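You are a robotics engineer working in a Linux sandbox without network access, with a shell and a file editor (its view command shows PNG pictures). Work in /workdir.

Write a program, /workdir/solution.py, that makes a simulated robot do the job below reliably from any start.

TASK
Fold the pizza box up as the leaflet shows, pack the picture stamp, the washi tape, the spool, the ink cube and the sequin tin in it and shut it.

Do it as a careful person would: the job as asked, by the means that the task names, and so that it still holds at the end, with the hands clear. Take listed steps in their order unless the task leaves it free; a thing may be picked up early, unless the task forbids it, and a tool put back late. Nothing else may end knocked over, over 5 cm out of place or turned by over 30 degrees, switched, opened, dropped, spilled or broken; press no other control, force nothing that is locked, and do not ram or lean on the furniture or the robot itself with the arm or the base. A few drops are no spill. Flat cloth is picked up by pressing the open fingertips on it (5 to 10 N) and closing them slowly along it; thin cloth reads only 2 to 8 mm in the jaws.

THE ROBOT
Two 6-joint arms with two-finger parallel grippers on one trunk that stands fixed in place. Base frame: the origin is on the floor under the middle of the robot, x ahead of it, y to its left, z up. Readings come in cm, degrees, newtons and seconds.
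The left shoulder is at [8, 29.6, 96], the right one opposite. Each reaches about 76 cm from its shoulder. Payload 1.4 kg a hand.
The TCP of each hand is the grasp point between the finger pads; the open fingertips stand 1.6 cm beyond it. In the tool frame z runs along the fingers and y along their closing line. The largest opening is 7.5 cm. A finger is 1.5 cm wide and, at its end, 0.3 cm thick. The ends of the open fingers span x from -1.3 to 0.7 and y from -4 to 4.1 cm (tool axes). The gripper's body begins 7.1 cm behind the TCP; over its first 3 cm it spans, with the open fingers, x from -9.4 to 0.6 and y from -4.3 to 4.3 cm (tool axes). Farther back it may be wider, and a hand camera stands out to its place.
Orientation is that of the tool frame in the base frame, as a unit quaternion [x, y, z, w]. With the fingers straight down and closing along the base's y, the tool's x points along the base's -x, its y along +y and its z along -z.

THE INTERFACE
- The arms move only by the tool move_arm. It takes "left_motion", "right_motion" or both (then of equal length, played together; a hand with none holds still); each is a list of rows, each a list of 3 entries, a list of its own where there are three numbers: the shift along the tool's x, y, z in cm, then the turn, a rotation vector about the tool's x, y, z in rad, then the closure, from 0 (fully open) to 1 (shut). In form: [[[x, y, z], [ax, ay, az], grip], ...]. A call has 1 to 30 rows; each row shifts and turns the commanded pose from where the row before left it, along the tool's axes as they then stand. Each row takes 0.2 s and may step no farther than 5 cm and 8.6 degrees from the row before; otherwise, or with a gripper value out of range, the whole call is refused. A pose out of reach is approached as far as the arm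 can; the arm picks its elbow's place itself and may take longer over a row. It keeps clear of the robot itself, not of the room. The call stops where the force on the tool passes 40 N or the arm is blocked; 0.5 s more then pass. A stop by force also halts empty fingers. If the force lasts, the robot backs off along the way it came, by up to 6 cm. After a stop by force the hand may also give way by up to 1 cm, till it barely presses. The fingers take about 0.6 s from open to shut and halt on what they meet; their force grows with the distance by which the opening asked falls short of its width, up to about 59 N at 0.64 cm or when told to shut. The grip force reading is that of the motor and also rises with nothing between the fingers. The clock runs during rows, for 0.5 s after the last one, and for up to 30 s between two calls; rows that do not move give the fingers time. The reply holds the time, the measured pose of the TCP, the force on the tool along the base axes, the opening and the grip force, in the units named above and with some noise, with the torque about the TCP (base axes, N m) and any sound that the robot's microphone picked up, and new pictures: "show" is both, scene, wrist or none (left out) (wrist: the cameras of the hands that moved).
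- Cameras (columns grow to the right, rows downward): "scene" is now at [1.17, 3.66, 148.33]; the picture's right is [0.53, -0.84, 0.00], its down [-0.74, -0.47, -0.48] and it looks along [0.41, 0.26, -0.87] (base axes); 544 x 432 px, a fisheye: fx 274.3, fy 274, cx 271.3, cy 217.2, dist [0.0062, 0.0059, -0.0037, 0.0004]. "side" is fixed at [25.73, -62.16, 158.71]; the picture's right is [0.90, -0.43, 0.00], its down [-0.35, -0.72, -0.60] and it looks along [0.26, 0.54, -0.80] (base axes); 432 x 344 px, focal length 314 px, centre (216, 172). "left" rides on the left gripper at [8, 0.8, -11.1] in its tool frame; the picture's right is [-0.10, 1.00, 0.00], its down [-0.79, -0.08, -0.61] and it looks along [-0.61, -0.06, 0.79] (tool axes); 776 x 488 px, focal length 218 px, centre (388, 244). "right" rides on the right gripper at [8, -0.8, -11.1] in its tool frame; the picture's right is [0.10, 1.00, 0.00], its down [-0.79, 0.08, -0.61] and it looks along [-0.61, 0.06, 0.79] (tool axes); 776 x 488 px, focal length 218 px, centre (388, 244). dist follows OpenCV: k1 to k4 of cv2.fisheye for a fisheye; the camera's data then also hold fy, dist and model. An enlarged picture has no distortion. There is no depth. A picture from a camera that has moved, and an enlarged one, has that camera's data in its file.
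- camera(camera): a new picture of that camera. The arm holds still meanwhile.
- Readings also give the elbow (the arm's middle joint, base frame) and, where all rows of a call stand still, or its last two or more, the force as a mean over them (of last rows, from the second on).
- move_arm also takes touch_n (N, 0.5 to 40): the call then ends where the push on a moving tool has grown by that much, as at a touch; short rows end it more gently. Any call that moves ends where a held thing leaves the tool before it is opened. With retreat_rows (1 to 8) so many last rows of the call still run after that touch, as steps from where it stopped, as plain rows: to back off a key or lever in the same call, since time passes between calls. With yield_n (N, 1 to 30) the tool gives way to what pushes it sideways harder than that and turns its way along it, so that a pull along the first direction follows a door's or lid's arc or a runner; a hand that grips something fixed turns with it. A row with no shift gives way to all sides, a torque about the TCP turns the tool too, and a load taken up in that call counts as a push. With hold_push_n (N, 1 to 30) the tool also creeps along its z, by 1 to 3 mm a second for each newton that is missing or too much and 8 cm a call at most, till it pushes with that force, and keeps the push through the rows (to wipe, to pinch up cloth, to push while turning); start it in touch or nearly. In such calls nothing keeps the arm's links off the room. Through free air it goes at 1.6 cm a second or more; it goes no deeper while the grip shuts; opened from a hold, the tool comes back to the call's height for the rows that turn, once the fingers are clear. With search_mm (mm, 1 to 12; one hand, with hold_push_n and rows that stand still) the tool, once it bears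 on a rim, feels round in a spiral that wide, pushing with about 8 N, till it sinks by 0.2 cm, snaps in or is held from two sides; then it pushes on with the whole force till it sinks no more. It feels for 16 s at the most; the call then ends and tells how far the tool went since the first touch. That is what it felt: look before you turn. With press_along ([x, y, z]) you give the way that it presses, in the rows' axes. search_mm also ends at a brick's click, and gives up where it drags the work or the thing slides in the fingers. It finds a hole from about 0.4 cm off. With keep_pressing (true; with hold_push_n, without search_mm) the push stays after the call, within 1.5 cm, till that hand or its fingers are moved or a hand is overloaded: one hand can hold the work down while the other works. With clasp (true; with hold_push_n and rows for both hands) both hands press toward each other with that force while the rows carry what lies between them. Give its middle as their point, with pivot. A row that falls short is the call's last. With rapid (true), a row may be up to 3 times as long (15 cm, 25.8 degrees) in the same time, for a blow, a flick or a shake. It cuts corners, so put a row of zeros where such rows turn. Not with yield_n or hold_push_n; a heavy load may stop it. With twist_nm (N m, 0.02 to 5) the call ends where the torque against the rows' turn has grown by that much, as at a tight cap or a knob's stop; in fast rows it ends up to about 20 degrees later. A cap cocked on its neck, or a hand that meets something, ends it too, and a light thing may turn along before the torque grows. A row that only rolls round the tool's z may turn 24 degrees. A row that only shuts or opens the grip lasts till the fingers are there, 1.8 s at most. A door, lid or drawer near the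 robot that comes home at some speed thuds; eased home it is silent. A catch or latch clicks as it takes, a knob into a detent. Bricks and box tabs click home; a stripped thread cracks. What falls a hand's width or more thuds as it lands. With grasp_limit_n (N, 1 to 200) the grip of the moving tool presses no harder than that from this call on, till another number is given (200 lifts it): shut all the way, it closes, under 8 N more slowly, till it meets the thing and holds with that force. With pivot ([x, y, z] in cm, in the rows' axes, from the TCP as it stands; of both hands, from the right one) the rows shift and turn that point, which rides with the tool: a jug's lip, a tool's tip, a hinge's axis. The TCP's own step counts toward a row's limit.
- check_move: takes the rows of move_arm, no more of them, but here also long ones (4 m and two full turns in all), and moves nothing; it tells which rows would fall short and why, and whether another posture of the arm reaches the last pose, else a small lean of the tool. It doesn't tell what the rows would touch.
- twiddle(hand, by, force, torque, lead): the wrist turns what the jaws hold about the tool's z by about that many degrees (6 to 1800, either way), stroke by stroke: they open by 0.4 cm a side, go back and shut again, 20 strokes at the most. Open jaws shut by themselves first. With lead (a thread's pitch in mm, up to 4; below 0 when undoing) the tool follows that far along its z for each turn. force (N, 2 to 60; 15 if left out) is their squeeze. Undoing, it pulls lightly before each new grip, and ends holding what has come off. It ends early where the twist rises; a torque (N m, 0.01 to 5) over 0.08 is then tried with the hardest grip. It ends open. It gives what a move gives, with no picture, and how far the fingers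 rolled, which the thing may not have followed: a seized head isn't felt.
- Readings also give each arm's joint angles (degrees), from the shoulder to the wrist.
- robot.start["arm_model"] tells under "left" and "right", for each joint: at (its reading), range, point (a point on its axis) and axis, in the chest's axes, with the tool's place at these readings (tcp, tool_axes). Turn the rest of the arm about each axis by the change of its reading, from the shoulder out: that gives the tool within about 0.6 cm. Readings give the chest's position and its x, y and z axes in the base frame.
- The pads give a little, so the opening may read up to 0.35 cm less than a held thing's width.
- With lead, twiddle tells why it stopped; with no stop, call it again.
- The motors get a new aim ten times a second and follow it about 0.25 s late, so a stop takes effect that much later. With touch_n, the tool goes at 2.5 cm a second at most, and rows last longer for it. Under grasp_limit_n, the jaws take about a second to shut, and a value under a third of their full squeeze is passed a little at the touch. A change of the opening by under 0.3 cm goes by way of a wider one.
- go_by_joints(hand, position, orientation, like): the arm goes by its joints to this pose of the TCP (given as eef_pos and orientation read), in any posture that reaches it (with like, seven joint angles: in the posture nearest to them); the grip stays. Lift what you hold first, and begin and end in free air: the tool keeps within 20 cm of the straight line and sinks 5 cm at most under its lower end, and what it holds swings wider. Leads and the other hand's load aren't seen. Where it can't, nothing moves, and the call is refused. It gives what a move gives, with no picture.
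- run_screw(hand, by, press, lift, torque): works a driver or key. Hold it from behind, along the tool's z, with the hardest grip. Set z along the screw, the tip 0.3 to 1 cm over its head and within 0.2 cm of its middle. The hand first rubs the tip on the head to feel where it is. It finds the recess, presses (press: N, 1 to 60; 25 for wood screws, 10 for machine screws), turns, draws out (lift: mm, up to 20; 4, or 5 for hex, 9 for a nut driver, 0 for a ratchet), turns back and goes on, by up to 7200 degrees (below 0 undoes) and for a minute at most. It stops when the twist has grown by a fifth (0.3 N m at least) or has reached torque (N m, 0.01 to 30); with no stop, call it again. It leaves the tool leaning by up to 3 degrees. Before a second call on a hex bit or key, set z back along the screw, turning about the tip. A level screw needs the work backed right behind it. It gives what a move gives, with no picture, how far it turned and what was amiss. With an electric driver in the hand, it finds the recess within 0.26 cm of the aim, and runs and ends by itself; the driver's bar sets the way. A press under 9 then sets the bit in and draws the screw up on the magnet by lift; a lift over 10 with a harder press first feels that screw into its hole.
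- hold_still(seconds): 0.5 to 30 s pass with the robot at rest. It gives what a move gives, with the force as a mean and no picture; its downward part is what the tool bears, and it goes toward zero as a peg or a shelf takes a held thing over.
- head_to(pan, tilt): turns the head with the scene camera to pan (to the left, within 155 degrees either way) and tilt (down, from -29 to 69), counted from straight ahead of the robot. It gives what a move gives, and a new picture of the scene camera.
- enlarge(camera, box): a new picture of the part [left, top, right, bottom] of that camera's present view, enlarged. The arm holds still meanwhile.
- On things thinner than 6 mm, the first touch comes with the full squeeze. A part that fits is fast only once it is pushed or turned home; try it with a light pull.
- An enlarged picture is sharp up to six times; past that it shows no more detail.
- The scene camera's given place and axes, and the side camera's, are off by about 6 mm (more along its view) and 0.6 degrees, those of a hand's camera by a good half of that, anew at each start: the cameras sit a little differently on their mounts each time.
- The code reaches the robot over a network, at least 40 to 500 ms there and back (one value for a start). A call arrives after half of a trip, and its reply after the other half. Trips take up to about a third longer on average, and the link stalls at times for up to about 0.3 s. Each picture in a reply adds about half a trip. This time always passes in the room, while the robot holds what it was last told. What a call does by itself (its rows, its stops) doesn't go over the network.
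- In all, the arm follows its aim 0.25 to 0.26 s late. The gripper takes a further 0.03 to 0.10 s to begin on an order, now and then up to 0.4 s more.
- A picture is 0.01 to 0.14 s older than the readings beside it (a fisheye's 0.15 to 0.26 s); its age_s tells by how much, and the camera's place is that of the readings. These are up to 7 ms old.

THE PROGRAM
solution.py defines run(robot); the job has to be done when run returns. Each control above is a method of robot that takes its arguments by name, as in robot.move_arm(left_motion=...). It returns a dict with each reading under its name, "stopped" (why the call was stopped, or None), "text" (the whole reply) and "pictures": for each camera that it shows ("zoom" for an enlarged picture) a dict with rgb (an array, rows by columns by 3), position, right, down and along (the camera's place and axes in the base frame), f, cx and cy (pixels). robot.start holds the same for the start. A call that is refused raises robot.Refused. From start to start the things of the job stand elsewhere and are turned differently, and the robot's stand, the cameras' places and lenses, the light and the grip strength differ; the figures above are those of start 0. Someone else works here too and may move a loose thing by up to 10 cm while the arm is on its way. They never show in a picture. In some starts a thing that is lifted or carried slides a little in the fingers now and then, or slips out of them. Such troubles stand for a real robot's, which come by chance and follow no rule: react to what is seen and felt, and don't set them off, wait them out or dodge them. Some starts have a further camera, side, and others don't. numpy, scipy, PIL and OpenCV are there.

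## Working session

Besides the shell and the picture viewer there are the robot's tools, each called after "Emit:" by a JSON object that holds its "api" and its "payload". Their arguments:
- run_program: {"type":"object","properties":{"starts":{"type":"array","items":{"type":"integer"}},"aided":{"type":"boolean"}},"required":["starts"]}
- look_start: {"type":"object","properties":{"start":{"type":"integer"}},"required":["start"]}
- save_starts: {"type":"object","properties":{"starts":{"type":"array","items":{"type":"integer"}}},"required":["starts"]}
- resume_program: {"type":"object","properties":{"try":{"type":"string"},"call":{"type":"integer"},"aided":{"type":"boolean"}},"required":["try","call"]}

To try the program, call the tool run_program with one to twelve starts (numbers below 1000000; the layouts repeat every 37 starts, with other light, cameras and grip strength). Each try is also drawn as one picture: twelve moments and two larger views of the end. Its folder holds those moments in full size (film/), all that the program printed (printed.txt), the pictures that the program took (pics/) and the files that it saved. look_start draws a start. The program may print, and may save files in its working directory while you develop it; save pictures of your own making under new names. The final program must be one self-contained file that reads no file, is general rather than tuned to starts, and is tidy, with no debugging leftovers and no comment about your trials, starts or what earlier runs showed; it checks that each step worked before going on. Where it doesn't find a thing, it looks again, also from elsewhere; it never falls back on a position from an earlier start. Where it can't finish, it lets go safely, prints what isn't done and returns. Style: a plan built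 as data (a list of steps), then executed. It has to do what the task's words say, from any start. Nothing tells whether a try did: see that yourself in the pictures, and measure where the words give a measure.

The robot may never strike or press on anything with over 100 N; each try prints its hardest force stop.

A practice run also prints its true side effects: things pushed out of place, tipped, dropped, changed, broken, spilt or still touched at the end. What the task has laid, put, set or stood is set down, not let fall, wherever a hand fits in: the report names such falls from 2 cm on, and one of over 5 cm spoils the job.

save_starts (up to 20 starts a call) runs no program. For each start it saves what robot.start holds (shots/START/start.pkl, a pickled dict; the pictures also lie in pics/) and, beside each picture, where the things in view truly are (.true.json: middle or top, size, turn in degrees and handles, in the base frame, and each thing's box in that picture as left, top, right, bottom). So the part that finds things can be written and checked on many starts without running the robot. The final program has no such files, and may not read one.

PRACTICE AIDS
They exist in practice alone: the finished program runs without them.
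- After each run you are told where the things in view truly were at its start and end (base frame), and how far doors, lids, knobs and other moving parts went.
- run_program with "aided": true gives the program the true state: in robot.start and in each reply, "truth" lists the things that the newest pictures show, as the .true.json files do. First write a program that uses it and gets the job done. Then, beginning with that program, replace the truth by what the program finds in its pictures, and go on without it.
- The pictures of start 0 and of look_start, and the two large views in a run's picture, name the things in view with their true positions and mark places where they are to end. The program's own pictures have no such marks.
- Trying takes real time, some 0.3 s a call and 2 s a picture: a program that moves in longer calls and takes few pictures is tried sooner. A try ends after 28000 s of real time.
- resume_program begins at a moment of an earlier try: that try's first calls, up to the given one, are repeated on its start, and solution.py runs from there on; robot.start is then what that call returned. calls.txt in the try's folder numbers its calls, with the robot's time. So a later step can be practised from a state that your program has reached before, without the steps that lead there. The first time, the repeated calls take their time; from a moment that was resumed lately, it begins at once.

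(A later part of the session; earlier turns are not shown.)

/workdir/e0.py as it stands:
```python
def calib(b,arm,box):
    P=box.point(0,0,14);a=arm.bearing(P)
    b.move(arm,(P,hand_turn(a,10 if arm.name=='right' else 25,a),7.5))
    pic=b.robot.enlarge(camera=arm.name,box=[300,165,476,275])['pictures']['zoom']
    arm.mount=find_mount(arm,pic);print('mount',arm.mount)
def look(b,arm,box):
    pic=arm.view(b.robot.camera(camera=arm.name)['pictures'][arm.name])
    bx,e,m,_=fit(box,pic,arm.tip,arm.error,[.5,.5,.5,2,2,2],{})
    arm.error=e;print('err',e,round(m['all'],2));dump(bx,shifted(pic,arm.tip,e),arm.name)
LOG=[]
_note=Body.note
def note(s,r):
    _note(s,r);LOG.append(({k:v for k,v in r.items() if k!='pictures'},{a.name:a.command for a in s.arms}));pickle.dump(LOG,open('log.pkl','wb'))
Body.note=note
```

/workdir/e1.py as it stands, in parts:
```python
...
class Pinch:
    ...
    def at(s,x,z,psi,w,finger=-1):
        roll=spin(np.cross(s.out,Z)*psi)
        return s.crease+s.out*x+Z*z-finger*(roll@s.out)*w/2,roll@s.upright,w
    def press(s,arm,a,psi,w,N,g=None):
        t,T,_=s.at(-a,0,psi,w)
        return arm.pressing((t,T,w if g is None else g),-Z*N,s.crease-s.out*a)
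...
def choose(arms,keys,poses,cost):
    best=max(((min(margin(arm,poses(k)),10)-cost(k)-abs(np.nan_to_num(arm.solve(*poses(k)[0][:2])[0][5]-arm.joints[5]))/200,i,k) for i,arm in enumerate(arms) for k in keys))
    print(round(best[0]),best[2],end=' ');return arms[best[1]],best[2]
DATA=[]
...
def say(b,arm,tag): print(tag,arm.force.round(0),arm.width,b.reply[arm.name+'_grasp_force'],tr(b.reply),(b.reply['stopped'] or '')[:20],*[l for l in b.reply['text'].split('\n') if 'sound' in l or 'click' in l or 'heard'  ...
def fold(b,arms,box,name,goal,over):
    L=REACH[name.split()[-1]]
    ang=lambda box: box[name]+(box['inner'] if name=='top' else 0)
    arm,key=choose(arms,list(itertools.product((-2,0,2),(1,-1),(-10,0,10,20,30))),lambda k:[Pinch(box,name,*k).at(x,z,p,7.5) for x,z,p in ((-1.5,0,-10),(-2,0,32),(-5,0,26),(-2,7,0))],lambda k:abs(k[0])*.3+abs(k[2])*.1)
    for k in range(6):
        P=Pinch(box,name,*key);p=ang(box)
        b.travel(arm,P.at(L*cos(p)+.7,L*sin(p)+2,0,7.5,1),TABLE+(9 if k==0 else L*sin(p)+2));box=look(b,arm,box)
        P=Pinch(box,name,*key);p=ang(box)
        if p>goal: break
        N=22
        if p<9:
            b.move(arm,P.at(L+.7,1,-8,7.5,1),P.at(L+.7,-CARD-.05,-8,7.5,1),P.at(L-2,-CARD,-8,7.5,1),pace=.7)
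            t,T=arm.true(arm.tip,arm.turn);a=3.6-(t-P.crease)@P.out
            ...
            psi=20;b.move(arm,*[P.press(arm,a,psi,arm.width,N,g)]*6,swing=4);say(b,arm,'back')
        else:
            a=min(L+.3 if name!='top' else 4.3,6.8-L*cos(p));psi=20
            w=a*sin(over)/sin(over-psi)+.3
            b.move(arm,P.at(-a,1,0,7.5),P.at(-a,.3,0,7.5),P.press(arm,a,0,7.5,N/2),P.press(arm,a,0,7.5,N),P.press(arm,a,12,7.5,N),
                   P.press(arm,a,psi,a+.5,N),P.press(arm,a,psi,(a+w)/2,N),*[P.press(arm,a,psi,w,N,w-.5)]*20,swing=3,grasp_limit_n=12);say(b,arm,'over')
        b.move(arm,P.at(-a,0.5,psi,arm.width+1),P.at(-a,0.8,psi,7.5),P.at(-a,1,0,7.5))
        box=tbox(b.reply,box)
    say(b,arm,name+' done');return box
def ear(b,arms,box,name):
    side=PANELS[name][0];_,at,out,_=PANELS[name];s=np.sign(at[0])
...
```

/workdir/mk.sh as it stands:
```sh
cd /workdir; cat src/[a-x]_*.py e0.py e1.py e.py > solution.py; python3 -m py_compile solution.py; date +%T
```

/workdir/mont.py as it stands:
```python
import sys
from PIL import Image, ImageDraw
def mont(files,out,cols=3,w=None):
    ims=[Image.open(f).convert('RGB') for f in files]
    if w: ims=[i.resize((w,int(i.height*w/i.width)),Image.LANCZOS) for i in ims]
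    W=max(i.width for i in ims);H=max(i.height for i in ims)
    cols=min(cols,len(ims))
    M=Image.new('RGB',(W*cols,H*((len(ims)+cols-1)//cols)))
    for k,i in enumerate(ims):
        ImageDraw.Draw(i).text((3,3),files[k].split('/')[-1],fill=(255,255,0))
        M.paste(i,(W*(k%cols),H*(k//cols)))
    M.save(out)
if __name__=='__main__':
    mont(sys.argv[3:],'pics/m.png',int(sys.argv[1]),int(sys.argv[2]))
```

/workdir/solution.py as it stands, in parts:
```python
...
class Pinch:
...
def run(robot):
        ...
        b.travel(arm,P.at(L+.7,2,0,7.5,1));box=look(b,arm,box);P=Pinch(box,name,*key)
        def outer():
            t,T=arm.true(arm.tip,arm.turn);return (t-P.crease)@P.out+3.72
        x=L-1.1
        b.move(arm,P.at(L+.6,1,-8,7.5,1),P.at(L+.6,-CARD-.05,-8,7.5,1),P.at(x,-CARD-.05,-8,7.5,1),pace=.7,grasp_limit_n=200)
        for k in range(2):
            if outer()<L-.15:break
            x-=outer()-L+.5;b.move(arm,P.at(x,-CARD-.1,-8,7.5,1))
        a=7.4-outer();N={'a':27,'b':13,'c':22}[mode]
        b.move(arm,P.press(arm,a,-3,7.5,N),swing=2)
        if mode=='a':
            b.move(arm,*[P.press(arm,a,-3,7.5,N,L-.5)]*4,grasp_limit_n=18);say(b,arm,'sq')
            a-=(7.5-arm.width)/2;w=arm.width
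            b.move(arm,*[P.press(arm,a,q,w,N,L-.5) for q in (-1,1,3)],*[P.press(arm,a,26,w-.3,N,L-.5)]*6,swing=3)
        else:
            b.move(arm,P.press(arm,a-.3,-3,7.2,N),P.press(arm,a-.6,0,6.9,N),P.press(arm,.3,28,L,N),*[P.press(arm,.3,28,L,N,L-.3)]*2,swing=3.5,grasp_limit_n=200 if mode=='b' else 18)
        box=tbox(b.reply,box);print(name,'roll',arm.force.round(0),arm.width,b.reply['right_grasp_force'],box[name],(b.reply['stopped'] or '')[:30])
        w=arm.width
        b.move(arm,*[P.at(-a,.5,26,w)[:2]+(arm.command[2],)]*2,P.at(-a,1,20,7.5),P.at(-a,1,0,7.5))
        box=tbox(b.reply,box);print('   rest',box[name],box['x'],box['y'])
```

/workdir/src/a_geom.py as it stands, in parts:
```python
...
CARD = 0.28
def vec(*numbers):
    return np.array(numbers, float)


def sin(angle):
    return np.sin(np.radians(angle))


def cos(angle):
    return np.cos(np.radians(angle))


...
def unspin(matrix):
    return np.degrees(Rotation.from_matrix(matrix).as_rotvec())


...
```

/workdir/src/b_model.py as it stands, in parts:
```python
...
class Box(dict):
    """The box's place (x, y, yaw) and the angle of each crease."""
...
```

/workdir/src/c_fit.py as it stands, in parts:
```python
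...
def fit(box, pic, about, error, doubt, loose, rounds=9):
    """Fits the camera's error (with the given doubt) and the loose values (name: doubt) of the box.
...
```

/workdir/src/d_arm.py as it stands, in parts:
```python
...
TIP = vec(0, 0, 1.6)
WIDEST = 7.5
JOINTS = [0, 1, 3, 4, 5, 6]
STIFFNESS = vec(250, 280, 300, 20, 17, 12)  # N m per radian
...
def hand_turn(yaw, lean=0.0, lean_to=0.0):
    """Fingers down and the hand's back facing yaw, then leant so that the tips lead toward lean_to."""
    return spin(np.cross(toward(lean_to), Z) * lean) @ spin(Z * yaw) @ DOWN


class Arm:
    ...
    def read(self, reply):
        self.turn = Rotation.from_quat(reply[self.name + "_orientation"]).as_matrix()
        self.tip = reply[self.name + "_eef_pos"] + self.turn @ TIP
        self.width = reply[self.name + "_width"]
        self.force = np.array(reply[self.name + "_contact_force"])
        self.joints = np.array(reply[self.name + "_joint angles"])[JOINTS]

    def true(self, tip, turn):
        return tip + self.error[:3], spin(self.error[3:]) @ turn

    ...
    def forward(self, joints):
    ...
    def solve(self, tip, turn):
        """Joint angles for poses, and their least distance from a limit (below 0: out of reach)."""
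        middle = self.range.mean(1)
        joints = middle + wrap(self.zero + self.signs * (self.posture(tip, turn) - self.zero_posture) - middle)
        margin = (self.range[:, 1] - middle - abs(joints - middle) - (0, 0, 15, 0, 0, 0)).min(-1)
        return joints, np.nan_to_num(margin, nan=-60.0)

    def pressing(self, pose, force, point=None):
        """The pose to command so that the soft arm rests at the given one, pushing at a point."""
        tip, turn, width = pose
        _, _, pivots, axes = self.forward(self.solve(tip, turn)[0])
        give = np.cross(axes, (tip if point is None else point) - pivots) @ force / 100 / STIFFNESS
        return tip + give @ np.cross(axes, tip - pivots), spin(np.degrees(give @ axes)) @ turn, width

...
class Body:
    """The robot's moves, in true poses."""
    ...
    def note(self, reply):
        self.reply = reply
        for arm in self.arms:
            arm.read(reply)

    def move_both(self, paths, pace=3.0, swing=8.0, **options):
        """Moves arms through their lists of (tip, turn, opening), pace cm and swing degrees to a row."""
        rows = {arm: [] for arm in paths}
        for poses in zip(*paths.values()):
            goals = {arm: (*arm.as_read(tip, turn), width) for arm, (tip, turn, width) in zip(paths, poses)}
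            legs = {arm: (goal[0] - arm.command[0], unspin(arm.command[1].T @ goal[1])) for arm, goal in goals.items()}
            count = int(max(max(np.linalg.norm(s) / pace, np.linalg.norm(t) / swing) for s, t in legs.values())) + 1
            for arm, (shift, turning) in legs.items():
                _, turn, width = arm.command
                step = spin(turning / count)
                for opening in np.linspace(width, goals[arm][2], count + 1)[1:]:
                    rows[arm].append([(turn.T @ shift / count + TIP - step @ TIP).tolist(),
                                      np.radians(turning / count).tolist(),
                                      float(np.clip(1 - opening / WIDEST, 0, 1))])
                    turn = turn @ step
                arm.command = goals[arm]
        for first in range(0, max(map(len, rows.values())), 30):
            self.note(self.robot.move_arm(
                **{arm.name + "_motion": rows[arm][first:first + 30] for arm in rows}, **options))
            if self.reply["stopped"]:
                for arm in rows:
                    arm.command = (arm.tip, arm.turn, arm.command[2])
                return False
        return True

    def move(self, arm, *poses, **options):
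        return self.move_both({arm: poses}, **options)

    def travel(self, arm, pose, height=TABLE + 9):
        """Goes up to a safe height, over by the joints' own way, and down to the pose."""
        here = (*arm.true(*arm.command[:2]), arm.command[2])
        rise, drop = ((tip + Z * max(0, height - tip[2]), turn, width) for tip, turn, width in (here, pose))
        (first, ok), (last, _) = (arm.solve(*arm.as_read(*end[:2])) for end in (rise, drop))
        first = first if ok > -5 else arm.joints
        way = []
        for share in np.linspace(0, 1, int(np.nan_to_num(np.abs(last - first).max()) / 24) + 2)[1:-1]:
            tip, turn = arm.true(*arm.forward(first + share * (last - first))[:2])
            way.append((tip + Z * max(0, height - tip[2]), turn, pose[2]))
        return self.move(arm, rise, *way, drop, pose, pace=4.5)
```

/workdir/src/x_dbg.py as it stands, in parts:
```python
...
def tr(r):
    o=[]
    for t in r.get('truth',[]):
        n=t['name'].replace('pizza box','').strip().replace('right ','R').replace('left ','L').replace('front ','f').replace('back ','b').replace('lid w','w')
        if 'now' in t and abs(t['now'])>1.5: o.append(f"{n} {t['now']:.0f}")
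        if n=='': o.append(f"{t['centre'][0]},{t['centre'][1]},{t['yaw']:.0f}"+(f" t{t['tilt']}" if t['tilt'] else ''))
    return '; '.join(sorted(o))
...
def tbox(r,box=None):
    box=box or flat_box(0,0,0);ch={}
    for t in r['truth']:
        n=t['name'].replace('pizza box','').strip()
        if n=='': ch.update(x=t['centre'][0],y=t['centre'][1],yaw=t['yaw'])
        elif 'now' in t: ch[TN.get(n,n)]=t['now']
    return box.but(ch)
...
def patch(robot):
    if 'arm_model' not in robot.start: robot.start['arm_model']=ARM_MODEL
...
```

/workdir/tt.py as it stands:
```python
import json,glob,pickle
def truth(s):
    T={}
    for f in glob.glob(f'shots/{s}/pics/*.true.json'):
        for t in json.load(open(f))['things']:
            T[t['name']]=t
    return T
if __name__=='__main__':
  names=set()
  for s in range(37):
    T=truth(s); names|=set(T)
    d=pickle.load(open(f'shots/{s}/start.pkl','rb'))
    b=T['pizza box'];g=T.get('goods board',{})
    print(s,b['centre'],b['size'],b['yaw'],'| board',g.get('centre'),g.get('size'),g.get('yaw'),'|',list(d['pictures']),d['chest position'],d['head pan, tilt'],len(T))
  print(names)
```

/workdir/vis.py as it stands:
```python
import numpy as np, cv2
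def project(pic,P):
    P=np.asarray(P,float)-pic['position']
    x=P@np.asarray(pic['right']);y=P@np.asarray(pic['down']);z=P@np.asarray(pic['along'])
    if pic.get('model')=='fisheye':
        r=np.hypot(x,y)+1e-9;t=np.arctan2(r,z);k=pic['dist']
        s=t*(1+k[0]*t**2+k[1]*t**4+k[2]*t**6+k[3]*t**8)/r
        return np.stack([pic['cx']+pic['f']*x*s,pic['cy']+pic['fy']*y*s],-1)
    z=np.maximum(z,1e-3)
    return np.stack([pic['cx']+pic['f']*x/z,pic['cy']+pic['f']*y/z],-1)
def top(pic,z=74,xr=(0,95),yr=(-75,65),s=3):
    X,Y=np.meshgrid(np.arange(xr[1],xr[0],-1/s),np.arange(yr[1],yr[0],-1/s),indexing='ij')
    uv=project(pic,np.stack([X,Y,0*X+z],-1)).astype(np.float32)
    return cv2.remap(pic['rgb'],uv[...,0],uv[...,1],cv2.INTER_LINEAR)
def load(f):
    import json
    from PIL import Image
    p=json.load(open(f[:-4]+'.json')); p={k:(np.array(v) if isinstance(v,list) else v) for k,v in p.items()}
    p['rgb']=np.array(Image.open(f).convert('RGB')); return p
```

```bash
cd /workdir && cat > t1.py <<'EOF'
from dev import *
for s in (20,28):
    D=pickle.load(open(f'runs/024_start{s}/data.pkl','rb'))
    for pic,box,tip,e in D[:4]:
        bx,e2,m,_=fit(Box(box),pic,tip,e,[.5,.5,.5,2,2,2],{});print(s,tip,e2,round(m['all'],2),pic['f'])
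    L=pickle.load(open(f'runs/024_start{s}/log.pkl','rb'))
    for r,c in L[3:7]: print(r['right_eef_pos'],c['right'][0],r['right_contact_force'],r['text'][:90].replace('\n',' '))
EOF
python3 t1.py; python3 mont.py 2 640 runs/024_start20/001_right.jpg runs/024_start28/001_right.jpg runs/024_start20/pics/*zoom.png runs/024_start28/pics/*zoom.png
```

```text
20 [ 24.46 -16.09  76.35] [ 0.05 -0.59 -0.03 -1.02  0.16 -2.38] 0.91 217.5
20 [ 44.12 -13.86  77.36] [-0.06 -0.5   0.07 -0.68  0.73 -2.39] 0.94 217.5
20 [ 27.8  -39.22  78.53] [ 0.43  0.23 -0.03  0.54  0.38 -2.2 ] 0.98 217.5
20 [ 45.1  -38.07  77.65] [ 0.25  0.16  0.02  0.01  0.63 -2.23] 0.99 217.5
[24.46, -16.09, 77.95] [ 24.65 -16.05  76.28] [0.0, 0.1, 2.7] clock: 9.0 left_eef_pos: [30.26, 40.06, 96.54] left_orientation: [-0.174, 0.985, 0.001, 0.
[24.28, -16.0, 77.63] [ 26.35 -15.25  74.5 ] [1.8, 1.4, 0.2] clock: 10.6 left_eef_pos: [30.26, 40.06, 96.54] left_orientation: [-0.174, 0.985, 0.001, 0
[25.72, -15.8, 77.49] [ 27.79 -15.07  74.45] [-4.0, -2.5, 2.3] clock: 11.5 left_eef_pos: [30.26, 40.05, 96.54] left_orientation: [-0.174, 0.985, 0.001, 0
[23.76, -15.88, 77.04] [ 24.53 -15.25  73.59] [-0.2, -2.2, 0.5] clock: 13.2 left_eef_pos: [30.26, 40.05, 96.54] left_orientation: [-0.174, 0.985, 0.001, 0
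28 [ 21.99 -18.11  82.88] [ 0.03 -0.6   0.04 -1.22 -1.33 -2.71] 0.96 217.5
28 [ 43.01 -17.01  85.61] [-0.25 -0.31  0.19 -1.26  0.07 -2.41] 0.98 217.5
28 [ 28.96 -43.66  87.54] [ 0.42 -0.02 -0.02  0.35 -0.13 -2.51] 1.0 217.5
28 [ 45.63 -40.41  87.54] [ 0.27  0.1  -0.02  0.01  0.02 -2.31] 1.0 217.5
[21.93, -17.84, 84.46] [ 22.08 -18.15  76.38] [-0.7, -0.7, 1.3] clock: 8.6 left_eef_pos: [30.06, 40.0, 96.34] left_orientation: [-0.174, 0.985, 0.0, -0.00
[21.95, -17.87, 84.47] [ 23.77 -17.16  74.54] [1.6, 1.5, 0.2] clock: 9.6 left_eef_pos: [30.07, 40.0, 96.34] left_orientation: [-0.174, 0.985, 0.0, -0.00
[23.22, -17.64, 84.37] [ 25.09 -16.86  74.49] [-2.5, -1.9, -0.1] clock: 10.4 left_eef_pos: [30.06, 40.0, 96.34] left_orientation: [-0.174, 0.985, 0.0, -0.0
[22.05, -17.52, 83.88] [ 21.36 -16.37  72.99] [0.3, 1.7, 0.5] clock: 11.6 left_eef_pos: [30.06, 40.0, 96.34] left_orientation: [-0.174, 0.985, 0.0, -0.0
```

View /workdir/pics/m.png

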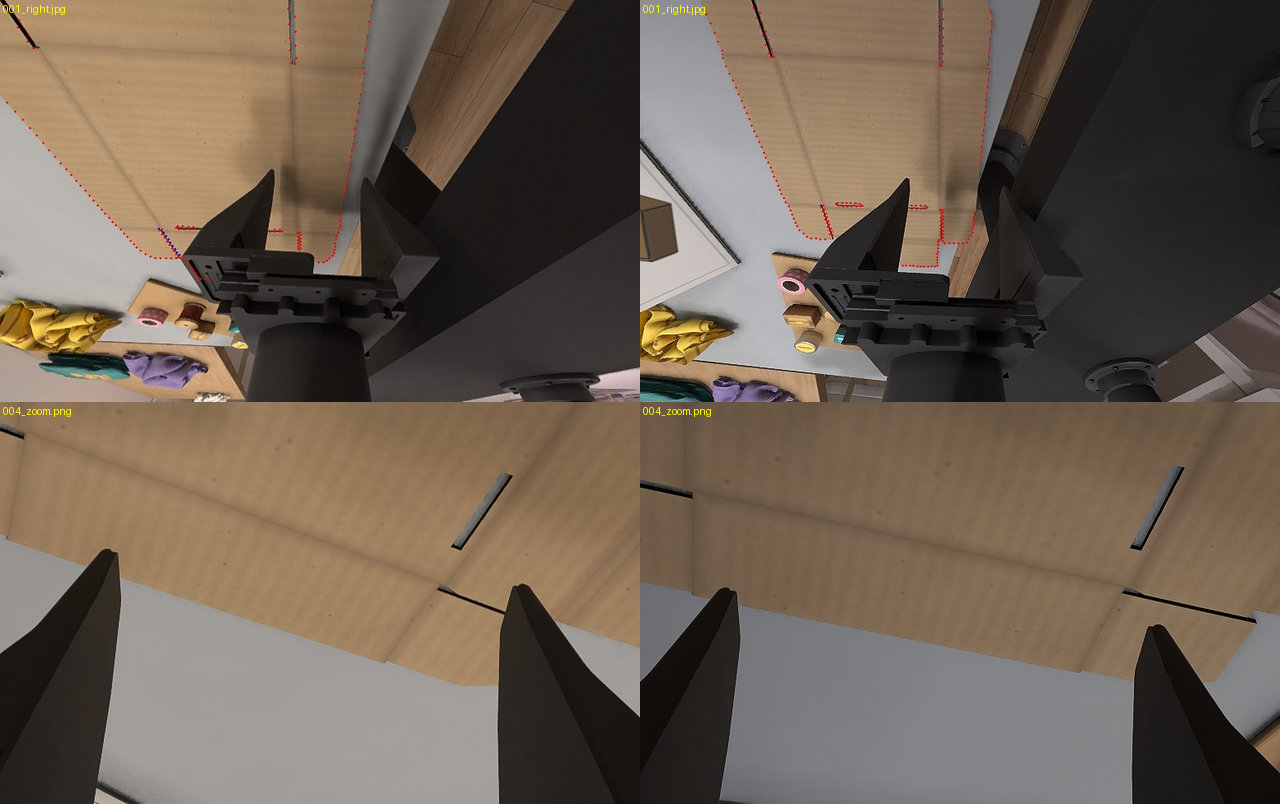

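```bash
cd /workdir && cat > t1.py <<'EOF'
from dev import *
for s in (20,28):
    L=pickle.load(open(f'runs/024_start{s}/log.pkl','rb'))
    for r,c in L[1:16]:
        T=Rotation.from_quat(r['right_orientation']).as_matrix()
        print(c['right'][0].round(0),(r['right_eef_pos']+T@TIP-c['right'][0]).round(1),unspin(T@c['right'][1].T).round(0),np.round(r['right_joint angles']),[l for l in r['text'].split('\n') if not l.startswith(('left_','right_','clock','chest','head'))])
print(r.keys())
EOF
python3 t1.py | cut -c1-260 | sed -n '1,12p;16,24p;31p'
```

```text
[27. -6. 99.] [-0.  0.  0.] [ 0. -0.  0.] [43. 16.  0. 80. 84. 90. 43.] ["left joints allow a turn about the tool's z of: [120.0, -120.0]"]
[ 35. -15.  88.] [ 0.1  0.  -0. ] [-0. -0. -0.] [ 28.  14.   0. 107.  49.  90.   0.] ["right joints allow a turn about the tool's z of: [120.0, -120.0]"]
[ 25. -16.  76.] [-0.2 -0.   0.1] [ 0. -0. -0.] [ 46.  16.   0. 138.  26.  90. -51.] ["right joints allow a turn about the tool's z of: [180.0, 0.0]"]
[ 26. -15.  74.] [-2.  -0.7  1.5] [-1.  5. -1.] [ 48.  15.   0. 141.  21.  92. -51.] ["right hand out of reach, approached as far as the arm can: row 2 (row 2: the arm would meet the robot's body; short by 0.4 cm and 4.0 degrees)", "right joints allow a turn a
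[ 28. -15.  74.] [-2.  -0.7  1.4] [-1.  4. -2.] [ 45.  17.   0. 139.  21.  92. -52.] ["right joints allow a turn about the tool's z of: [180.0, -10.0]"]
[ 25. -15.  74.] [-0.8 -0.6  1.8] [-1.  2. -1.] [ 46.  18.   0. 138.  24.  88. -52.] ["right hand out of reach, approached as far as the arm can: row 5 (row 5: the arm would meet the robot's body; short by 0.6 cm and 2.0 degrees)", "right joints allow a turn a
[ 26. -15.  74.] [-0.7 -0.5  1.7] [-1.  2. -1.] [ 37.  38.   0. 110.  55.  76. -66.] ["right joints allow a turn about the tool's z of: [190.0, -50.0]"]
[ 26. -15.  75.] [-0.7 -0.4  1.7] [-1.  2. -1.] [ 44.  17.   0. 134.  30.  88. -54.] ["right joints allow a turn about the tool's z of: [180.0, -10.0]"]
[ 45. -13.  76.] [-0.8 -0.9  1.1] [-1.  2. -1.] [ 28.  46.   0.  84.  51.  89. -70.] ["right joints allow a turn about the tool's z of: [190.0, -40.0]"]
[ 43. -13.  74.] [-0.6 -0.9  1.1] [-1.  2. -1.] [ 28.  52.   0.  79.  58.  87. -70.] ["right joints allow a turn about the tool's z of: [190.0, -40.0]"]
[ 43. -13.  73.] [-0.3 -1.2  1.4] [-2.  1. -1.] [ 29.  47.   0.  90.  46.  89. -69.] ["right joints allow a turn about the tool's z of: [190.0, -40.0]"]
[ 43. -13.  74.] [-1.  -1.   1.6] [-2.  3. -2.] [ 34.  32.   0. 122.   7.  99. -66.] ["right joints allow a turn about the tool's z of: [190.0, -50.0]"]
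[27. -4. 99.] [-0.  0.  0.] [0. 0. 0.] [45. 20.  0. 76. 84. 90. 45.] ["left joints allow a turn about the tool's z of: [120.0, -120.0]"]
[ 32. -18.  88.] [ 0.2 -0.1 -0. ] [-0.  0. -0.] [ 24.   7.   0. 115.  48.  90.  -0.] ["right joints allow a turn about the tool's z of: [120.0, -120.0]"]
[ 22. -18.  76.] [-0.1  0.   6.5] [-0.  0. -0.] [ 53.   5.   0. 134.  47.  98. -49.] ["right hand out of reach, approached as far as the arm can: row 14 (row 14: the arm would meet the robot's body; short by 3.2 cm and 0.0 degrees)", "right joints allow a turn
[ 24. -17.  75.] [-1.8 -1.   8.4] [-3.  7. -3.] [ 53.   5.   0. 134.  47.  98. -49.] ["right hand out of reach, approached as far as the arm can: row 1 (row 1: the arm would meet the robot's body; short by 0.4 cm and 4.0 degrees)", "right joints allow a turn a
[ 25. -17.  74.] [-1.8 -1.1  8.3] [-3.  6. -3.] [ 51.   7.   0. 132.  46.  98. -51.] ["right joints allow a turn about the tool's z of: [180.0, -60.0]"]
[ 21. -16.  73.] [ 0.7 -1.4  9.3] [-5. -0. -3.] [ 51.   8.   0. 133.  47.  94. -51.] ["right hand out of reach, approached as far as the arm can: row 3 (row 3: the arm would meet the robot's body; short by 0.5 cm and 1.0 degrees)", "right joints allow a turn a
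[ 24. -15.  73.] [ 0.7 -1.5  9.2] [-4. -0. -3.] [ 42.  28.   0. 110.  68.  85. -66.] ["right joints allow a turn about the tool's z of: [190.0, -50.0]"]
[ 23. -17.  75.] [ 0.6 -1.2  9.4] [-5.  0. -2.] [ 50.   8.   0. 128.  54.  99. -52.] ["right joints allow a turn about the tool's z of: [180.0, -60.0]"]
[ 42. -15.  76.] [ 0.6 -2.1  9.4] [-5. -0. -3.] [ 27.  34.   0.  86.  63.  92. -76.] ["right joints allow a turn about the tool's z of: [200.0, -40.0]"]
dict_keys(['stopped', 'text', 'clock', 'left_eef_pos', 'left_orientation', 'left_contact_force', 'left_moment', 'left_width', 'left_grasp_force', 'left_joint angles', 'left_elbow', 'right_eef_pos', 'right_orientation', 'right_contact_force', 'right_moment', 'r
```

```bash
cd /workdir; cp e.py e_024.py; cat > e.py <<'EOF'
import re
def run(robot):
    patch(robot);b=Body(robot);arm=b.right
    b.travel(b.left,(vec(30,50,95),hand_turn(40),7.5))
    b.move(arm,(vec(36,-10,90),hand_turn(30),7.5))
    first=True
    for y,z in ((-10,75),(-25,75),(-45,75),(-10,84)):
        o=[]
        for yaw,lean in ((0,0),(90,0),(-75,0),(90,10),(90,-25)):
            t0,T0=arm.tip-arm.turn@TIP,arm.turn;T=hand_turn(yaw,lean,0);t=vec(32,y,z)-T@TIP
            rows=[[(T0.T@(t-t0)).tolist(),np.radians(unspin(T0.T@T)).tolist(),0]]+[[(T.T@vec(-1,0,0)).tolist(),[0,0,0],0]]*25
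            r=robot.check_move(right_motion=rows)
            if first: print(r['text'][:400],r.keys());first=False
            m=re.search(r'row (\d+): ([^;]*)',r['text']);o.append((yaw,lean,33-int(m.group(1)),m.group(2)[-12:]) if m else None)
        print(y,z,o)
    robot.head_to(pan=0,tilt=69)
    b.move(b.left,(vec(36,20,90),hand_turn(0),7.5),(vec(36,-6,90),hand_turn(0),7.5));print(b.left.tip,b.reply['text'][-330:])
EOF
sh mk.sh
```

```text
13:57:39
```

Emit:
{"api": "run_program", "payload": {"starts": [20], "aided": true}}

```text
start 20: the program ran to its end; ended at 13 s after 24 calls; force stops 0; side effects: none; picture: runs/025_start20/film.png
truly, at the start (base frame, cm): pizza box middle [34.8, -14.8, 74.1], turned -173.0 degrees; picture stamp middle [42.5, 23.1, 75.9], turned -117.0 degrees; pizza box inside top [34.8, -15.0, 74.3], turned -173.0 degrees; washi tape middle [50.3, 18.2, 75.7], turned -123.0 degrees; spool middle [42.4, 14.5, 76.3], turned -123.0 degrees; ink cube middle [34.2, 19.6, 75.8], turned -132.0 degrees; sequin tin middle [34.8, 28.1, 75.9], turned -123.0 degrees; goods board middle [40.6, 20.2, 74.4], turned -123.0 degrees; pizza box right front ear middle [22.8, -4.9, 74.1], turned to -0.0 degrees (shut 90.0, open 0.0); pizza box front wall middle [33.4, -3.7, 74.1], turned to -0.0 degrees (shut 90.0, open 0.0); pizza box wall top middle [33.1, -0.8, 74.1], turned to -0.0 degrees (shut 90.0, open 0.0); pizza box right side middle [24.1, -16.1, 74.1], turned to -0.0 degrees (shut 90.0, open 0.0); pizza box inner wall middle [32.7, 2.0, 74.1], turned to -0.0 degrees (shut 90.0, open 0.0); pizza box left front ear middle [44.1, -2.4, 74.1], turned to -0.0 degrees (shut 90.0, open 0.0); pizza box left side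 middle [45.4, -13.5, 74.1], turned to -0.0 degrees (shut 90.0, open 0.0); pizza box right back ear middle [25.5, -27.2, 74.1], turned to 0.0 degrees (shut 90.0, open 0.0)
truly, at the end (base frame, cm): pizza box middle [34.8, -14.8, 74.1], turned -173.0 degrees; picture stamp middle [42.5, 23.1, 75.9], turned -117.0 degrees; pizza box inside top [34.8, -15.0, 74.3], turned -173.0 degrees; washi tape middle [50.3, 18.2, 75.7], turned -123.0 degrees; spool middle [42.4, 14.5, 76.3], turned -123.0 degrees; ink cube middle [34.2, 19.6, 75.8], turned -132.0 degrees; sequin tin middle [34.8, 28.1, 75.9], turned -123.0 degrees; pizza box inner wall middle [32.7, 2.0, 74.1], turned to -0.0 degrees (shut 90.0, open 0.0); pizza box front wall middle [33.4, -3.7, 74.1], turned to -0.0 degrees (shut 90.0, open 0.0); pizza box wall top middle [33.1, -0.8, 74.1], turned to -0.0 degrees (shut 90.0, open 0.0); pizza box left side middle [45.4, -13.5, 74.1], turned to -0.0 degrees (shut 90.0, open 0.0); pizza box left front ear middle [44.1, -2.4, 74.1], turned to -0.0 degrees (shut 90.0, open 0.0); pizza box right side middle [24.1, -16.1, 74.1], turned to -0.0 degrees (shut 90.0, open 0.0); goods board middle [40.6, 20.2, 74.4], turned -123.0 degrees; pizza box right front ear middle [22.8, -4.9, 74.1], turned to -0.0 degrees (shut 90.0, open 0.0); pizza box back wall middle [36.1, -26.0, 74.1], turned to -0.0 degrees (shut 90.0, open 0.0)
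truly, parts that move: pizza box right front ear turns from 90 (shut) to 0 (open) degrees: -0 at the start, -0 to -0 on the way, -0 at the end; pizza box front wall turns from 90 (shut) to 0 (open) degrees: -0 at the start, -0 to -0 on the way, -0 at the end; pizza box wall top turns from 90 (shut) to 0 (open) degrees: -0 at the start, -0 to -0 on the way, -0 at the end; pizza box right side turns from 90 (shut) to 0 (open) degrees: -0 at the start, -0 to -0 on the way, -0 at the end; pizza box inner wall turns from 90 (shut) to 0 (open) degrees: -0 at the start, -0 to -0 on the way, -0 at the end; pizza box left front ear turns from 90 (shut) to 0 (open) degrees: -0 at the start, -0 to -0 on the way, -0 at the end; pizza box left side turns from 90 (shut) to 0 (open) degrees: -0 at the start, -0 to -0 on the way, -0 at the end; pizza box right back ear turns from 90 (shut) to 0 (open) degrees: 0 at the start, 0 to 0 on the way, 0 at the end
right hand would fall short: row 17, 18, 19, 20, 21, 22, 23, 24, 25, 26 (row 17: the arm would meet the robot's body; short by 1.1 cm and 0.0 degrees; no clear posture reaches the last pose from here) dict_keys(['stopped', 'text', 'right hand would fall short', 'truth', 'pictures'])
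-10 75 [(0, 0, 16, "robot's body"), (90, 0, 22, "robot's body"), (-75, 0, 22, "robot's body"), (90, 10, 23, "robot's body"), (90, -25, 19, "robot's body")]
-25 75 [(0, 0, 19, "robot's body"), (90, 0, 22, "robot's body"), (-75, 0, 22, "robot's body"), (90, 10, 23, "robot's body"), (90, -25, 19, "robot's body")]
-45 75 [(0, 0, 16, "robot's body"), (90, 0, 24, 'he shoulder)'), (-75, 0, 13, "robot's body"), (90, 10, 27, 'he shoulder)'), (90, -25, 19, "robot's body")]
-10 84 [(0, 0, 16, "robot's body"), (90, 0, 20, "robot's body"), (-75, 0, 21, 'he shoulder)'), (90, 10, 20, "robot's body"), (90, -25, 19, "robot's body")]
[35.87  7.1  90.16] .01]
right_width: 7.51
right_grasp_force: 0.1
right_joint angles: [33.2, 30.2, 0.0, 80.8, 68.8, 90.0, 3.3]
right_elbow: [18.56, -21.52, 118.7]
left joints allow a turn about the tool's z of: [0.0, -80.0]
chest position: [0.01, 0.0, 95.98]
chest axes: [[1.0, 0.0, 0.0], [0.0, 1.0, 0.0], [0.0, 0.0, 1.0]]
head pan, tilt: [0.0, 68.8]
```

```bash
cd /workdir && python3 mont.py 2 560 runs/025_start20/pics/000_side.png $(ls runs/025_start20/pics/*scene.png | tail -1)
```

```text
(no output)
```

View /workdir/pics/m.png

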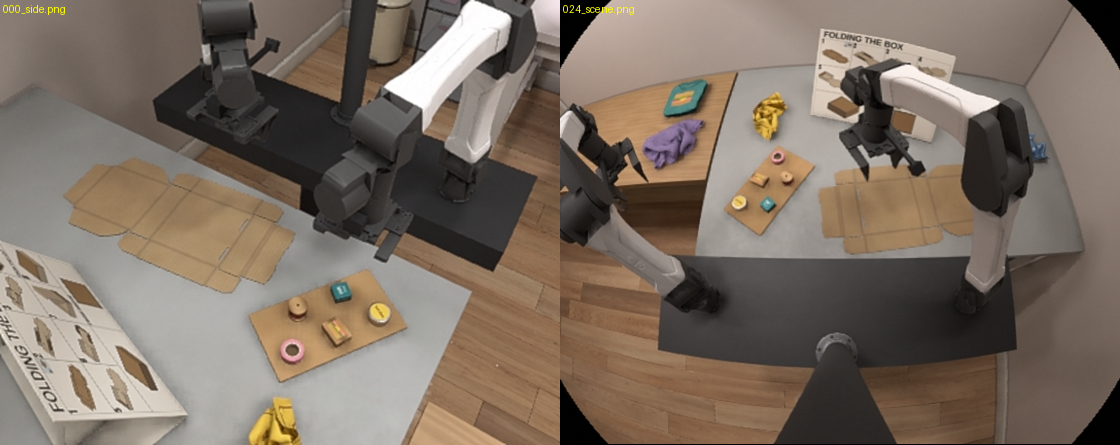

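```bash
cd /workdir && python3 - <<'EOF'
s=open('src/d_arm.py').read()
s=s.replace('''        return joints, np.nan_to_num(margin, nan=-60.0)
''','''        from_trunk = np.minimum((tip + turn @ self.wrist)[..., 0] - 23, (tip + turn @ CAMERA)[..., 0] - 16)
        return joints, np.nan_to_num(np.minimum(margin, 8 * from_trunk), nan=-60.0)
''')
s=s.replace("WIDEST = 7.5\n","CAMERA = vec(8.5, 0, -13)\nWIDEST = 7.5\n")
s=s.replace('''            if self.reply["stopped"]:
''','''            if self.reply["stopped"] or "out of reach" in self.reply["text"]:
''')
s=s.replace('''        return self.move(arm, rise, *way, drop, pose, pace=4.5)
''','''        arrived = self.move(arm, rise, *way, drop, pose, pace=4.5)
        if np.linalg.norm(arm.tip - arm.command[0]) > 0.6 or np.linalg.norm(unspin(arm.turn.T @ arm.command[1])) > 2:
            arm.command = (arm.tip, arm.turn, arm.command[2])
            arrived = self.move(arm, pose)
        return arrived
''')
open('src/d_arm.py','w').write(s)
s=open('e1.py').read()
i=s.index("        N=22\n");j=s.index("    say(b,arm,name+' done');return box\ndef ear")
s=s[:i]+'''        def outer():
            t,T=arm.true(arm.tip,arm.turn);return (t-P.crease)@P.out+3.72
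        def rec(tag):
            bx=tbox(b.reply,box);print(f' [{tag} {ang(bx):.0f} N{arm.force[2]:.0f} w{arm.width:.1f} S{b.reply[arm.name+"_grasp_force"]:.0f}{" STOP" if b.reply["stopped"] else ""}{" SHORT" if "out of reach" in b.reply["text"] else ""}]',end='')
        def down(a,N): return [P.at(-a,1,0,7.5),P.at(-a,.3,0,7.5),P.press(arm,a,0,7.5,N/2),P.press(arm,a,0,7.5,N)]
        if p<6:
            x=L-1.1;N=27
            b.move(arm,P.at(L+.6,1,-8,7.5,1),P.at(L+.6,-CARD-.05,-8,7.5,1),P.at(x,-CARD-.05,-8,7.5,1),pace=.7)
            for _ in range(2):
                if outer()<L-.15:break
                x-=outer()-L+.5;b.move(arm,P.at(x,-CARD-.1,-8,7.5,1))
            a=7.4-outer()
            b.move(arm,P.press(arm,a,-3,7.5,N),swing=2)
            b.move(arm,*[P.press(arm,a,-3,7.5,N,L-.5)]*4,grasp_limit_n=18)
            a-=(7.5-arm.width)/2;w=arm.width;psi=24
            b.move(arm,*[P.press(arm,a,q,w,N,L-.5) for q in (-1,1,3)],*[P.press(arm,a,psi,w-.5,N,L-.5)]*8,swing=3);rec('bite')
        elif p<45:
            a=7-L*cos(p);g=a*.9;N=24;h=L*sin(p);psi=30
            wd=lambda q: np.sqrt(max(1,L*L-(h+a*sin(q))**2))+a*cos(q)
            reach=psi+np.degrees(np.arcsin(min(1,(h+a*sin(psi))/L)))
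            b.move(arm,*down(a,N))
            b.move(arm,*[P.press(arm,a,0,7,N,g)]*4,*[P.press(arm,a,q,wd(q),N,g) for q in (10,20,*[psi]*(8 if reach<68 else 1))],swing=4,grasp_limit_n=10.5);rec(f'roll{reach:.0f}')
            if reach>=68:
                psi=20;b.move(arm,P.press(arm,a,min(20,reach-62),(arm.width+g)/2,N,g),*[P.press(arm,a,min(20,reach-62),g,N)]*2,*[P.press(arm,a,psi,g,N)]*8,swing=5);rec('slide')
        else:
            a=min(L+.3 if name!='top' else 4.3,6.8-L*cos(p));psi=20;N=20
            w=a*sin(over)/sin(over-psi)+.3
            b.move(arm,*down(a,N),P.press(arm,a,12,7.5,N),
                   P.press(arm,a,psi,a+.5,N),P.press(arm,a,psi,(a+w)/2,N),*[P.press(arm,a,psi,w,N,w-.5)]*20,swing=3,grasp_limit_n=12);rec('over')
        b.move(arm,*[P.at(-a,.5,psi,arm.width)[:2]+(arm.command[2],)]*2,P.at(-a,1,psi-4,7.5),P.at(-a,1,0,7.5))
        box=tbox(b.reply,box);print(f' ->{ang(box):.0f} ({box["x"]},{box["y"]})')
'''+s[j:]
s=s.replace("for k in range(6):","for k in range(7):")
open('e1.py','w').write(s)
EOF
cat > e.py <<'EOF'
def run(robot):
    patch(robot);b=Body(robot);arm=b.right
    b.note(robot.head_to(pan=-15,tilt=62))
    box=tbox(b.reply)
    b.travel(b.left,(vec(30,40,95),hand_turn(20),7.5));calib(b,arm,box)
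    for n in ('right side','left side'): box=fold(b,[arm],box,n,74,140)
    if min(box['left side'],box['right side'])<70: return
    for n in ('right front ear','right back ear','left back ear'): box=ear(b,[arm],box,n)
    b.travel(arm,(vec(30,-40,95),hand_turn(-20),7.5));calib(b,b.left,box)
    box=ear(b,[b.left],box,'left front ear')
EOF
sh mk.sh
```

```text
13:58:51
```

Emit:
{"api": "run_program", "payload": {"starts": [8], "aided": true}}

```text
start 8: the program crashed; ended at 97 s after 50 calls; force stops 0; side effects: none; picture: runs/026_start8/film.png
truly, at the start (base frame, cm): pizza box middle [39.3, -10.4, 74.1], turned 179.0 degrees; picture stamp middle [46.9, 28.5, 75.9], turned -79.0 degrees; pizza box inside top [39.3, -10.6, 74.3], turned 179.0 degrees; washi tape middle [56.1, 29.5, 75.7], turned -85.0 degrees; spool middle [52.2, 21.7, 76.3], turned -85.0 degrees; ink cube middle [42.6, 20.6, 75.8], turned -94.0 degrees; sequin tin middle [37.8, 27.6, 75.9], turned -85.0 degrees; pizza box right side middle [28.6, -10.2, 74.1], turned to -0.0 degrees (shut 90.0, open 0.0); pizza box right front ear middle [28.9, 1.1, 74.1], turned to -0.0 degrees (shut 90.0, open 0.0); pizza box front wall middle [39.6, 0.8, 74.1], turned to -0.0 degrees (shut 90.0, open 0.0); pizza box wall top middle [39.6, 3.7, 74.1], turned to -0.0 degrees (shut 90.0, open 0.0); pizza box right back ear middle [28.4, -21.4, 74.1], turned to 0.0 degrees (shut 90.0, open 0.0); pizza box inner wall middle [39.7, 6.6, 74.1], turned to -0.0 degrees (shut 90.0, open 0.0); pizza box back wall middle [39.1, -21.6, 74.1], turned to -0.0 degrees (shut 90.0, open 0.0); pizza box left side middle [50.0, -10.6, 74.1], turned to -0.0 degrees (shut 90.0, open 0.0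); pizza box left front ear middle [50.3, 0.6, 74.1], turned to -0.0 degrees (shut 90.0, open 0.0)
truly, at the end (base frame, cm): pizza box middle [47.6, -12.5, 74.1], turned 176.0 degrees; picture stamp middle [46.9, 28.5, 75.9], turned -79.0 degrees; pizza box inside top [47.6, -12.7, 74.3], turned 176.0 degrees; washi tape middle [56.1, 29.5, 75.7], turned -85.0 degrees; spool middle [52.2, 21.7, 76.3], turned -85.0 degrees; ink cube middle [42.6, 20.6, 75.8], turned -94.0 degrees; sequin tin middle [37.8, 27.6, 75.9], turned -85.0 degrees; pizza box left side middle [58.3, -13.3, 74.2], turned to 0.1 degrees (shut 90.0, open 0.0); pizza box left front ear middle [59.1, -2.1, 74.2], turned to 0.4 degrees (shut 90.0, open 0.0); pizza box left back ear middle [57.5, -24.5, 74.2], turned to 0.6 degrees (shut 90.0, open 0.0); pizza box front wall middle [48.4, -1.3, 74.2], turned to 0.2 degrees (shut 90.0, open 0.0); pizza box back wall middle [46.9, -23.7, 74.2], turned to 0.0 degrees (shut 90.0, open 0.0); pizza box right side middle [38.9, -11.9, 76.6], turned to 76.6 degrees (shut 90.0, open 0.0); pizza box leaflet middle [70.7, -9.9, 87.3], turned -94.0 degrees; pizza box wall top middle [48.6, 1.5, 74.2], turned to -0.1 degrees (shut 90.0, open 0.0); pizza box inner wall middle [48.8, 4.4, 74.2], turned to -0.0 degrees (shut 90.0, open 0.0)
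truly, parts that move: pizza box right side turns from 90 (shut) to 0 (open) degrees: -0 at the start, -0 to 134.2 on the way, 76.6 at the end; pizza box right front ear turns from 90 (shut) to 0 (open) degrees: -0 at the start, -0.2 to -0 on the way, -0.2 at the end; pizza box front wall turns from 90 (shut) to 0 (open) degrees: -0 at the start, -0 to 0.6 on the way, 0.2 at the end; pizza box wall top turns from 90 (shut) to 0 (open) degrees: -0 at the start, -0.1 to -0 on the way, -0.1 at the end; pizza box right back ear turns from 90 (shut) to 0 (open) degrees: 0 at the start, -0.2 to 0.1 on the way, -0.2 at the end; pizza box inner wall turns from 90 (shut) to 0 (open) degrees: -0 at the start, -0 to -0 on the way, -0 at the end; pizza box back wall turns from 90 (shut) to 0 (open) degrees: -0 at the start, -0 to 0.2 on the way, 0 at the end; pizza box left side turns from 90 (shut) to 0 (open) degrees: -0 at the start, -0 to 0.1 on the way, 0.1 at the end
mount [ 0.32 -0.06 -0.39]
10 (0, -1, 0)  [bite 33 N27 w5.3 S6] ->14 (40.4,-10.7)
 [roll56 44 N20 w4.7 S11] ->23 (42.0,-11.0)
 [roll68 65 N26 w5.3 S5] [slide 52 N26 w4.4 S11] ->30 (44.0,-11.4)
 [roll79 103 N25 w3.4 S0] [slide 110 N26 w2.3 S1] ->60 (46.3,-12.1)
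 [over 120 N24 w3.0 S5] ->68 (47.3,-12.3)
 [over 134 N22 w3.5 S4] ->77 (47.8,-12.4)
right side done [-1. -1. -0.] 7.47 0.1 47.8,-12.4,176; Rside 77 
-60 (0, 1, 0)  [bite 0 N26 w4.5 S0] ->0 (47.6,-12.5)
  r = _umath_linalg.det(a, signature=signature)
Traceback (most recent call last):
  File "solution.py", line 601, in run
    for n in ('right side','left side'): box=fold(b,[arm],box,n,74,140)
                                             ~~~~^^^^^^^^^^^^^^^^^^^^^^
  File "solution.py", line 565, in fold
    b.move(arm,P.press(arm,a,-3,7.5,N),swing=2)
    ~~~~~~^^^^^^^^^^^^^^^^^^^^^^^^^^^^^^^^^^^^^
  File "solution.py", line 453, in move
    return self.move_both({arm: poses}, **options)
           ~~~~~~~~~~~~~~^^^^^^^^^^^^^^^^^^^^^^^^^
  File "solution.py", line 432, in move_both
    legs = {arm: (goal[0] - arm.command[0], unspin(arm.command[1].T @ goal[1])) for arm, goal in goals.items()}
                                            ~~~~~~^^^^^^^^^^^^^^^^^^^^^^^^^^^^
  File "solution.py", line 47, in unspin
    return np.degrees(Rotation.from_matrix(matrix).as_rotvec())
                      ~~~~~~~~~~~~~~~~~~~~^^^^^^^^
  File "scipy/spatial/transform/_rotation.pyx", line 1159, in scipy.spatial.transform._rotation.Rotation.from_matrix
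numpy.linalg.LinAlgError: SVD did not converge
```

```bash
cd /workdir && cat > lg.py <<'EOF'
from dev import *
import sys
exec(open('src/x_dbg.py').read())
L=pickle.load(open(f'runs/{sys.argv[1]}/log.pkl','rb'));n=sys.argv[2]
for i,(r,c) in list(enumerate(L))[int(sys.argv[3]):int(sys.argv[4])]:
    T=Rotation.from_quat(r[n+'_orientation']).as_matrix();t=r[n+'_eef_pos']+T@TIP
    print(i,t.round(1),(t-c[n][0]).round(1),np.round(r[n+'_contact_force']),r[n+'_width'],r[n+'_grasp_force'],tr(r)[:70])
EOF
python3 lg.py 026_start8 right 4 24
```

```text
4 [ 30.1 -10.2  74.3] [-0.4  0.   0.1] [-3. -2.  2.] 7.53 0.0 39.8,-10.5,178
5 [ 29.3 -10.4  73.4] [ 1.6 -0.4  1. ] [ 3. -0. 33.] 7.42 0.1 39.8,-10.5,178
6 [ 29.2 -10.5  73.4] [ 1.5 -0.5  1. ] [-0.  1. 32.] 7.06 15.1 39.8,-10.5,178
7 [ 29.4 -10.2  75.5] [-2.5 -1.2  2.5] [ 2.  4. 27.] 5.29 6.3 39.8,-10.5,178; Rside 33
8 [ 29.7 -10.2  75.1] [-0.1  0.   0. ] [ 3.  4. -2.] 7.46 0.1 40.4,-10.7,178; Rside 14
9 [ 29.9 -10.3  77.4] [-0.1  0.   0.1] [ 0. -1. -1.] 7.46 0.1 40.4,-10.7,178; Rside 14
10 [ 29.5 -10.6  73.9] [ 1.  -0.6  1. ] [-2.  1. 27.] 7.45 0.0 40.4,-10.7,178; Rside 14
11 [ 30.6 -10.5  75.8] [-2.6 -1.1  2.7] [ 0.  2. 20.] 4.68 11.3 41.0,-10.8,177; Rside 44
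12 [ 30.3 -10.4  75.1] [-0.1  0.1 -0. ] [ 3.  3. -2.] 7.5 0.2 42.0,-11.0,177; Rside 23
13 [ 31.8 -10.6  78.2] [-0.2 -0.  -0. ] [-3. -1.  1.] 7.5 0.0 42.0,-11.0,177; Rside 23
14 [ 31.4 -10.8  73.9] [ 1.  -0.5  1.1] [-3. -0. 25.] 7.5 0.1 42.0,-11.0,177; Rside 23
15 [ 32.9 -10.7  75.8] [-2.3 -1.1  2.9] [ 1.  1. 26.] 5.33 4.6 42.1,-11.0,177; Rside 65
16 [ 32.4 -10.7  75.3] [-4.  -0.9  3. ] [-2.  4. 26.] 4.43 11.3 42.6,-11.1,176; Rside 52
17 [ 32.3 -10.5  75.2] [ 0.1  0.1 -0. ] [ 3.  3. -2.] 7.51 0.1 44.0,-11.4,176; Rside 30
18 [ 34.3 -10.8  78.8] [0.1 0.1 0. ] [-2. -2.  0.] 7.51 0.0 44.0,-11.4,176; Rside 30
19 [ 34.  -11.1  73.8] [ 1.4 -0.5  1.1] [-1.  3. 27.] 7.46 0.1 44.0,-11.4,176; Rside 30
20 [ 36.3 -11.   75.1] [-1.5 -0.9  2.6] [ 1.  1. 25.] 3.35 0.1 44.0,-11.4,176; Rside 103
21 [ 36.7 -11.2  74.6] [-1.7 -0.9  2.3] [ 1.  1. 26.] 2.28 1.3 43.9,-11.5,176; Rside 110
22 [ 34.4 -10.9  75.2] [-0.1  0.1  0. ] [ 5.  4. -2.] 7.51 0.1 46.3,-12.1,174; Rside 60
23 [ 38.4 -11.2  80.6] [0.  0.3 0. ] [-3. -1.  0.] 7.51 0.2 46.3,-12.1,174; Rside 60
```

```bash
cd /workdir && python3 - <<'EOF'
s=open('e1.py').read()
i=s.index("        elif p<45:");j=s.index("        box=tbox(b.reply,box);print(f' ->")
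s=s[:i]+'''        elif p<48:
            a=7-L*cos(p);N=24;h=L*sin(p);psi=30
            wd=lambda q: np.sqrt(max(0,L*L-(h+a*sin(q))**2))+a*cos(q)
            b.move(arm,*down(a,N),*[P.press(arm,a,0,7,N,6.4)]*3,grasp_limit_n=11)
            if b.reply[arm.name+'_grasp_force']>4: a+=(arm.width-7)
            reach=psi+np.degrees(np.arcsin(min(1,(h+a*sin(psi))/L)))
            b.move(arm,*[P.press(arm,a,q,wd(q),N,min(6.05,wd(q)-.55)) for q in (3,10,20,*[psi]*(9 if reach<74 else 1))],swing=4);rec(f'roll{reach:.0f}')
            if reach>=74:
                g=a*.85;psi=20;b.move(arm,P.press(arm,a,min(20,reach-66),arm.width,N,arm.command[2]),*[P.press(arm,a,min(20,reach-66),g,N)]*2,*[P.press(arm,a,psi,g,N)]*8,swing=5);rec('slide')
        else:
            a=min(L+.3 if name!='top' else 4.3,6.9-L*cos(p));psi=20;N=20
            w=a*sin(over)/sin(over-psi)
            b.move(arm,*down(a,N),P.press(arm,a,12,7.5,N),
                   P.press(arm,a,psi,a+.5,N),P.press(arm,a,psi,(a+w)/2,N),*[P.press(arm,a,psi,w,N,w-.8)]*20,swing=3,grasp_limit_n=12);rec('over')
        b.move(arm,P.press(arm,a,psi,(arm.width+7.5)/2,15,7.5),P.press(arm,a,psi-6,7.5,12),P.press(arm,a,psi-12,7.5,6),P.at(-a,1,0,7.5))
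'''+s[j:]
s=s.replace("print(round(best[0]),best[2],end=' ');","print(round(best[0]),best[2],end=' ');assert best[0]>-8;")
open('e1.py','w').write(s)
s=open('src/d_arm.py').read()
s=s.replace("self.forward(self.solve(tip, turn)[0])","self.forward(joints if margin > -20 else self.joints)").replace("        tip, turn, width = pose\n        _, _, pivots","        tip, turn, width = pose\n        joints, margin = self.solve(tip, turn)\n        _, _, pivots")
open('src/d_arm.py','w').write(s)
EOF
sh mk.sh
```

```text
14:01:33
```

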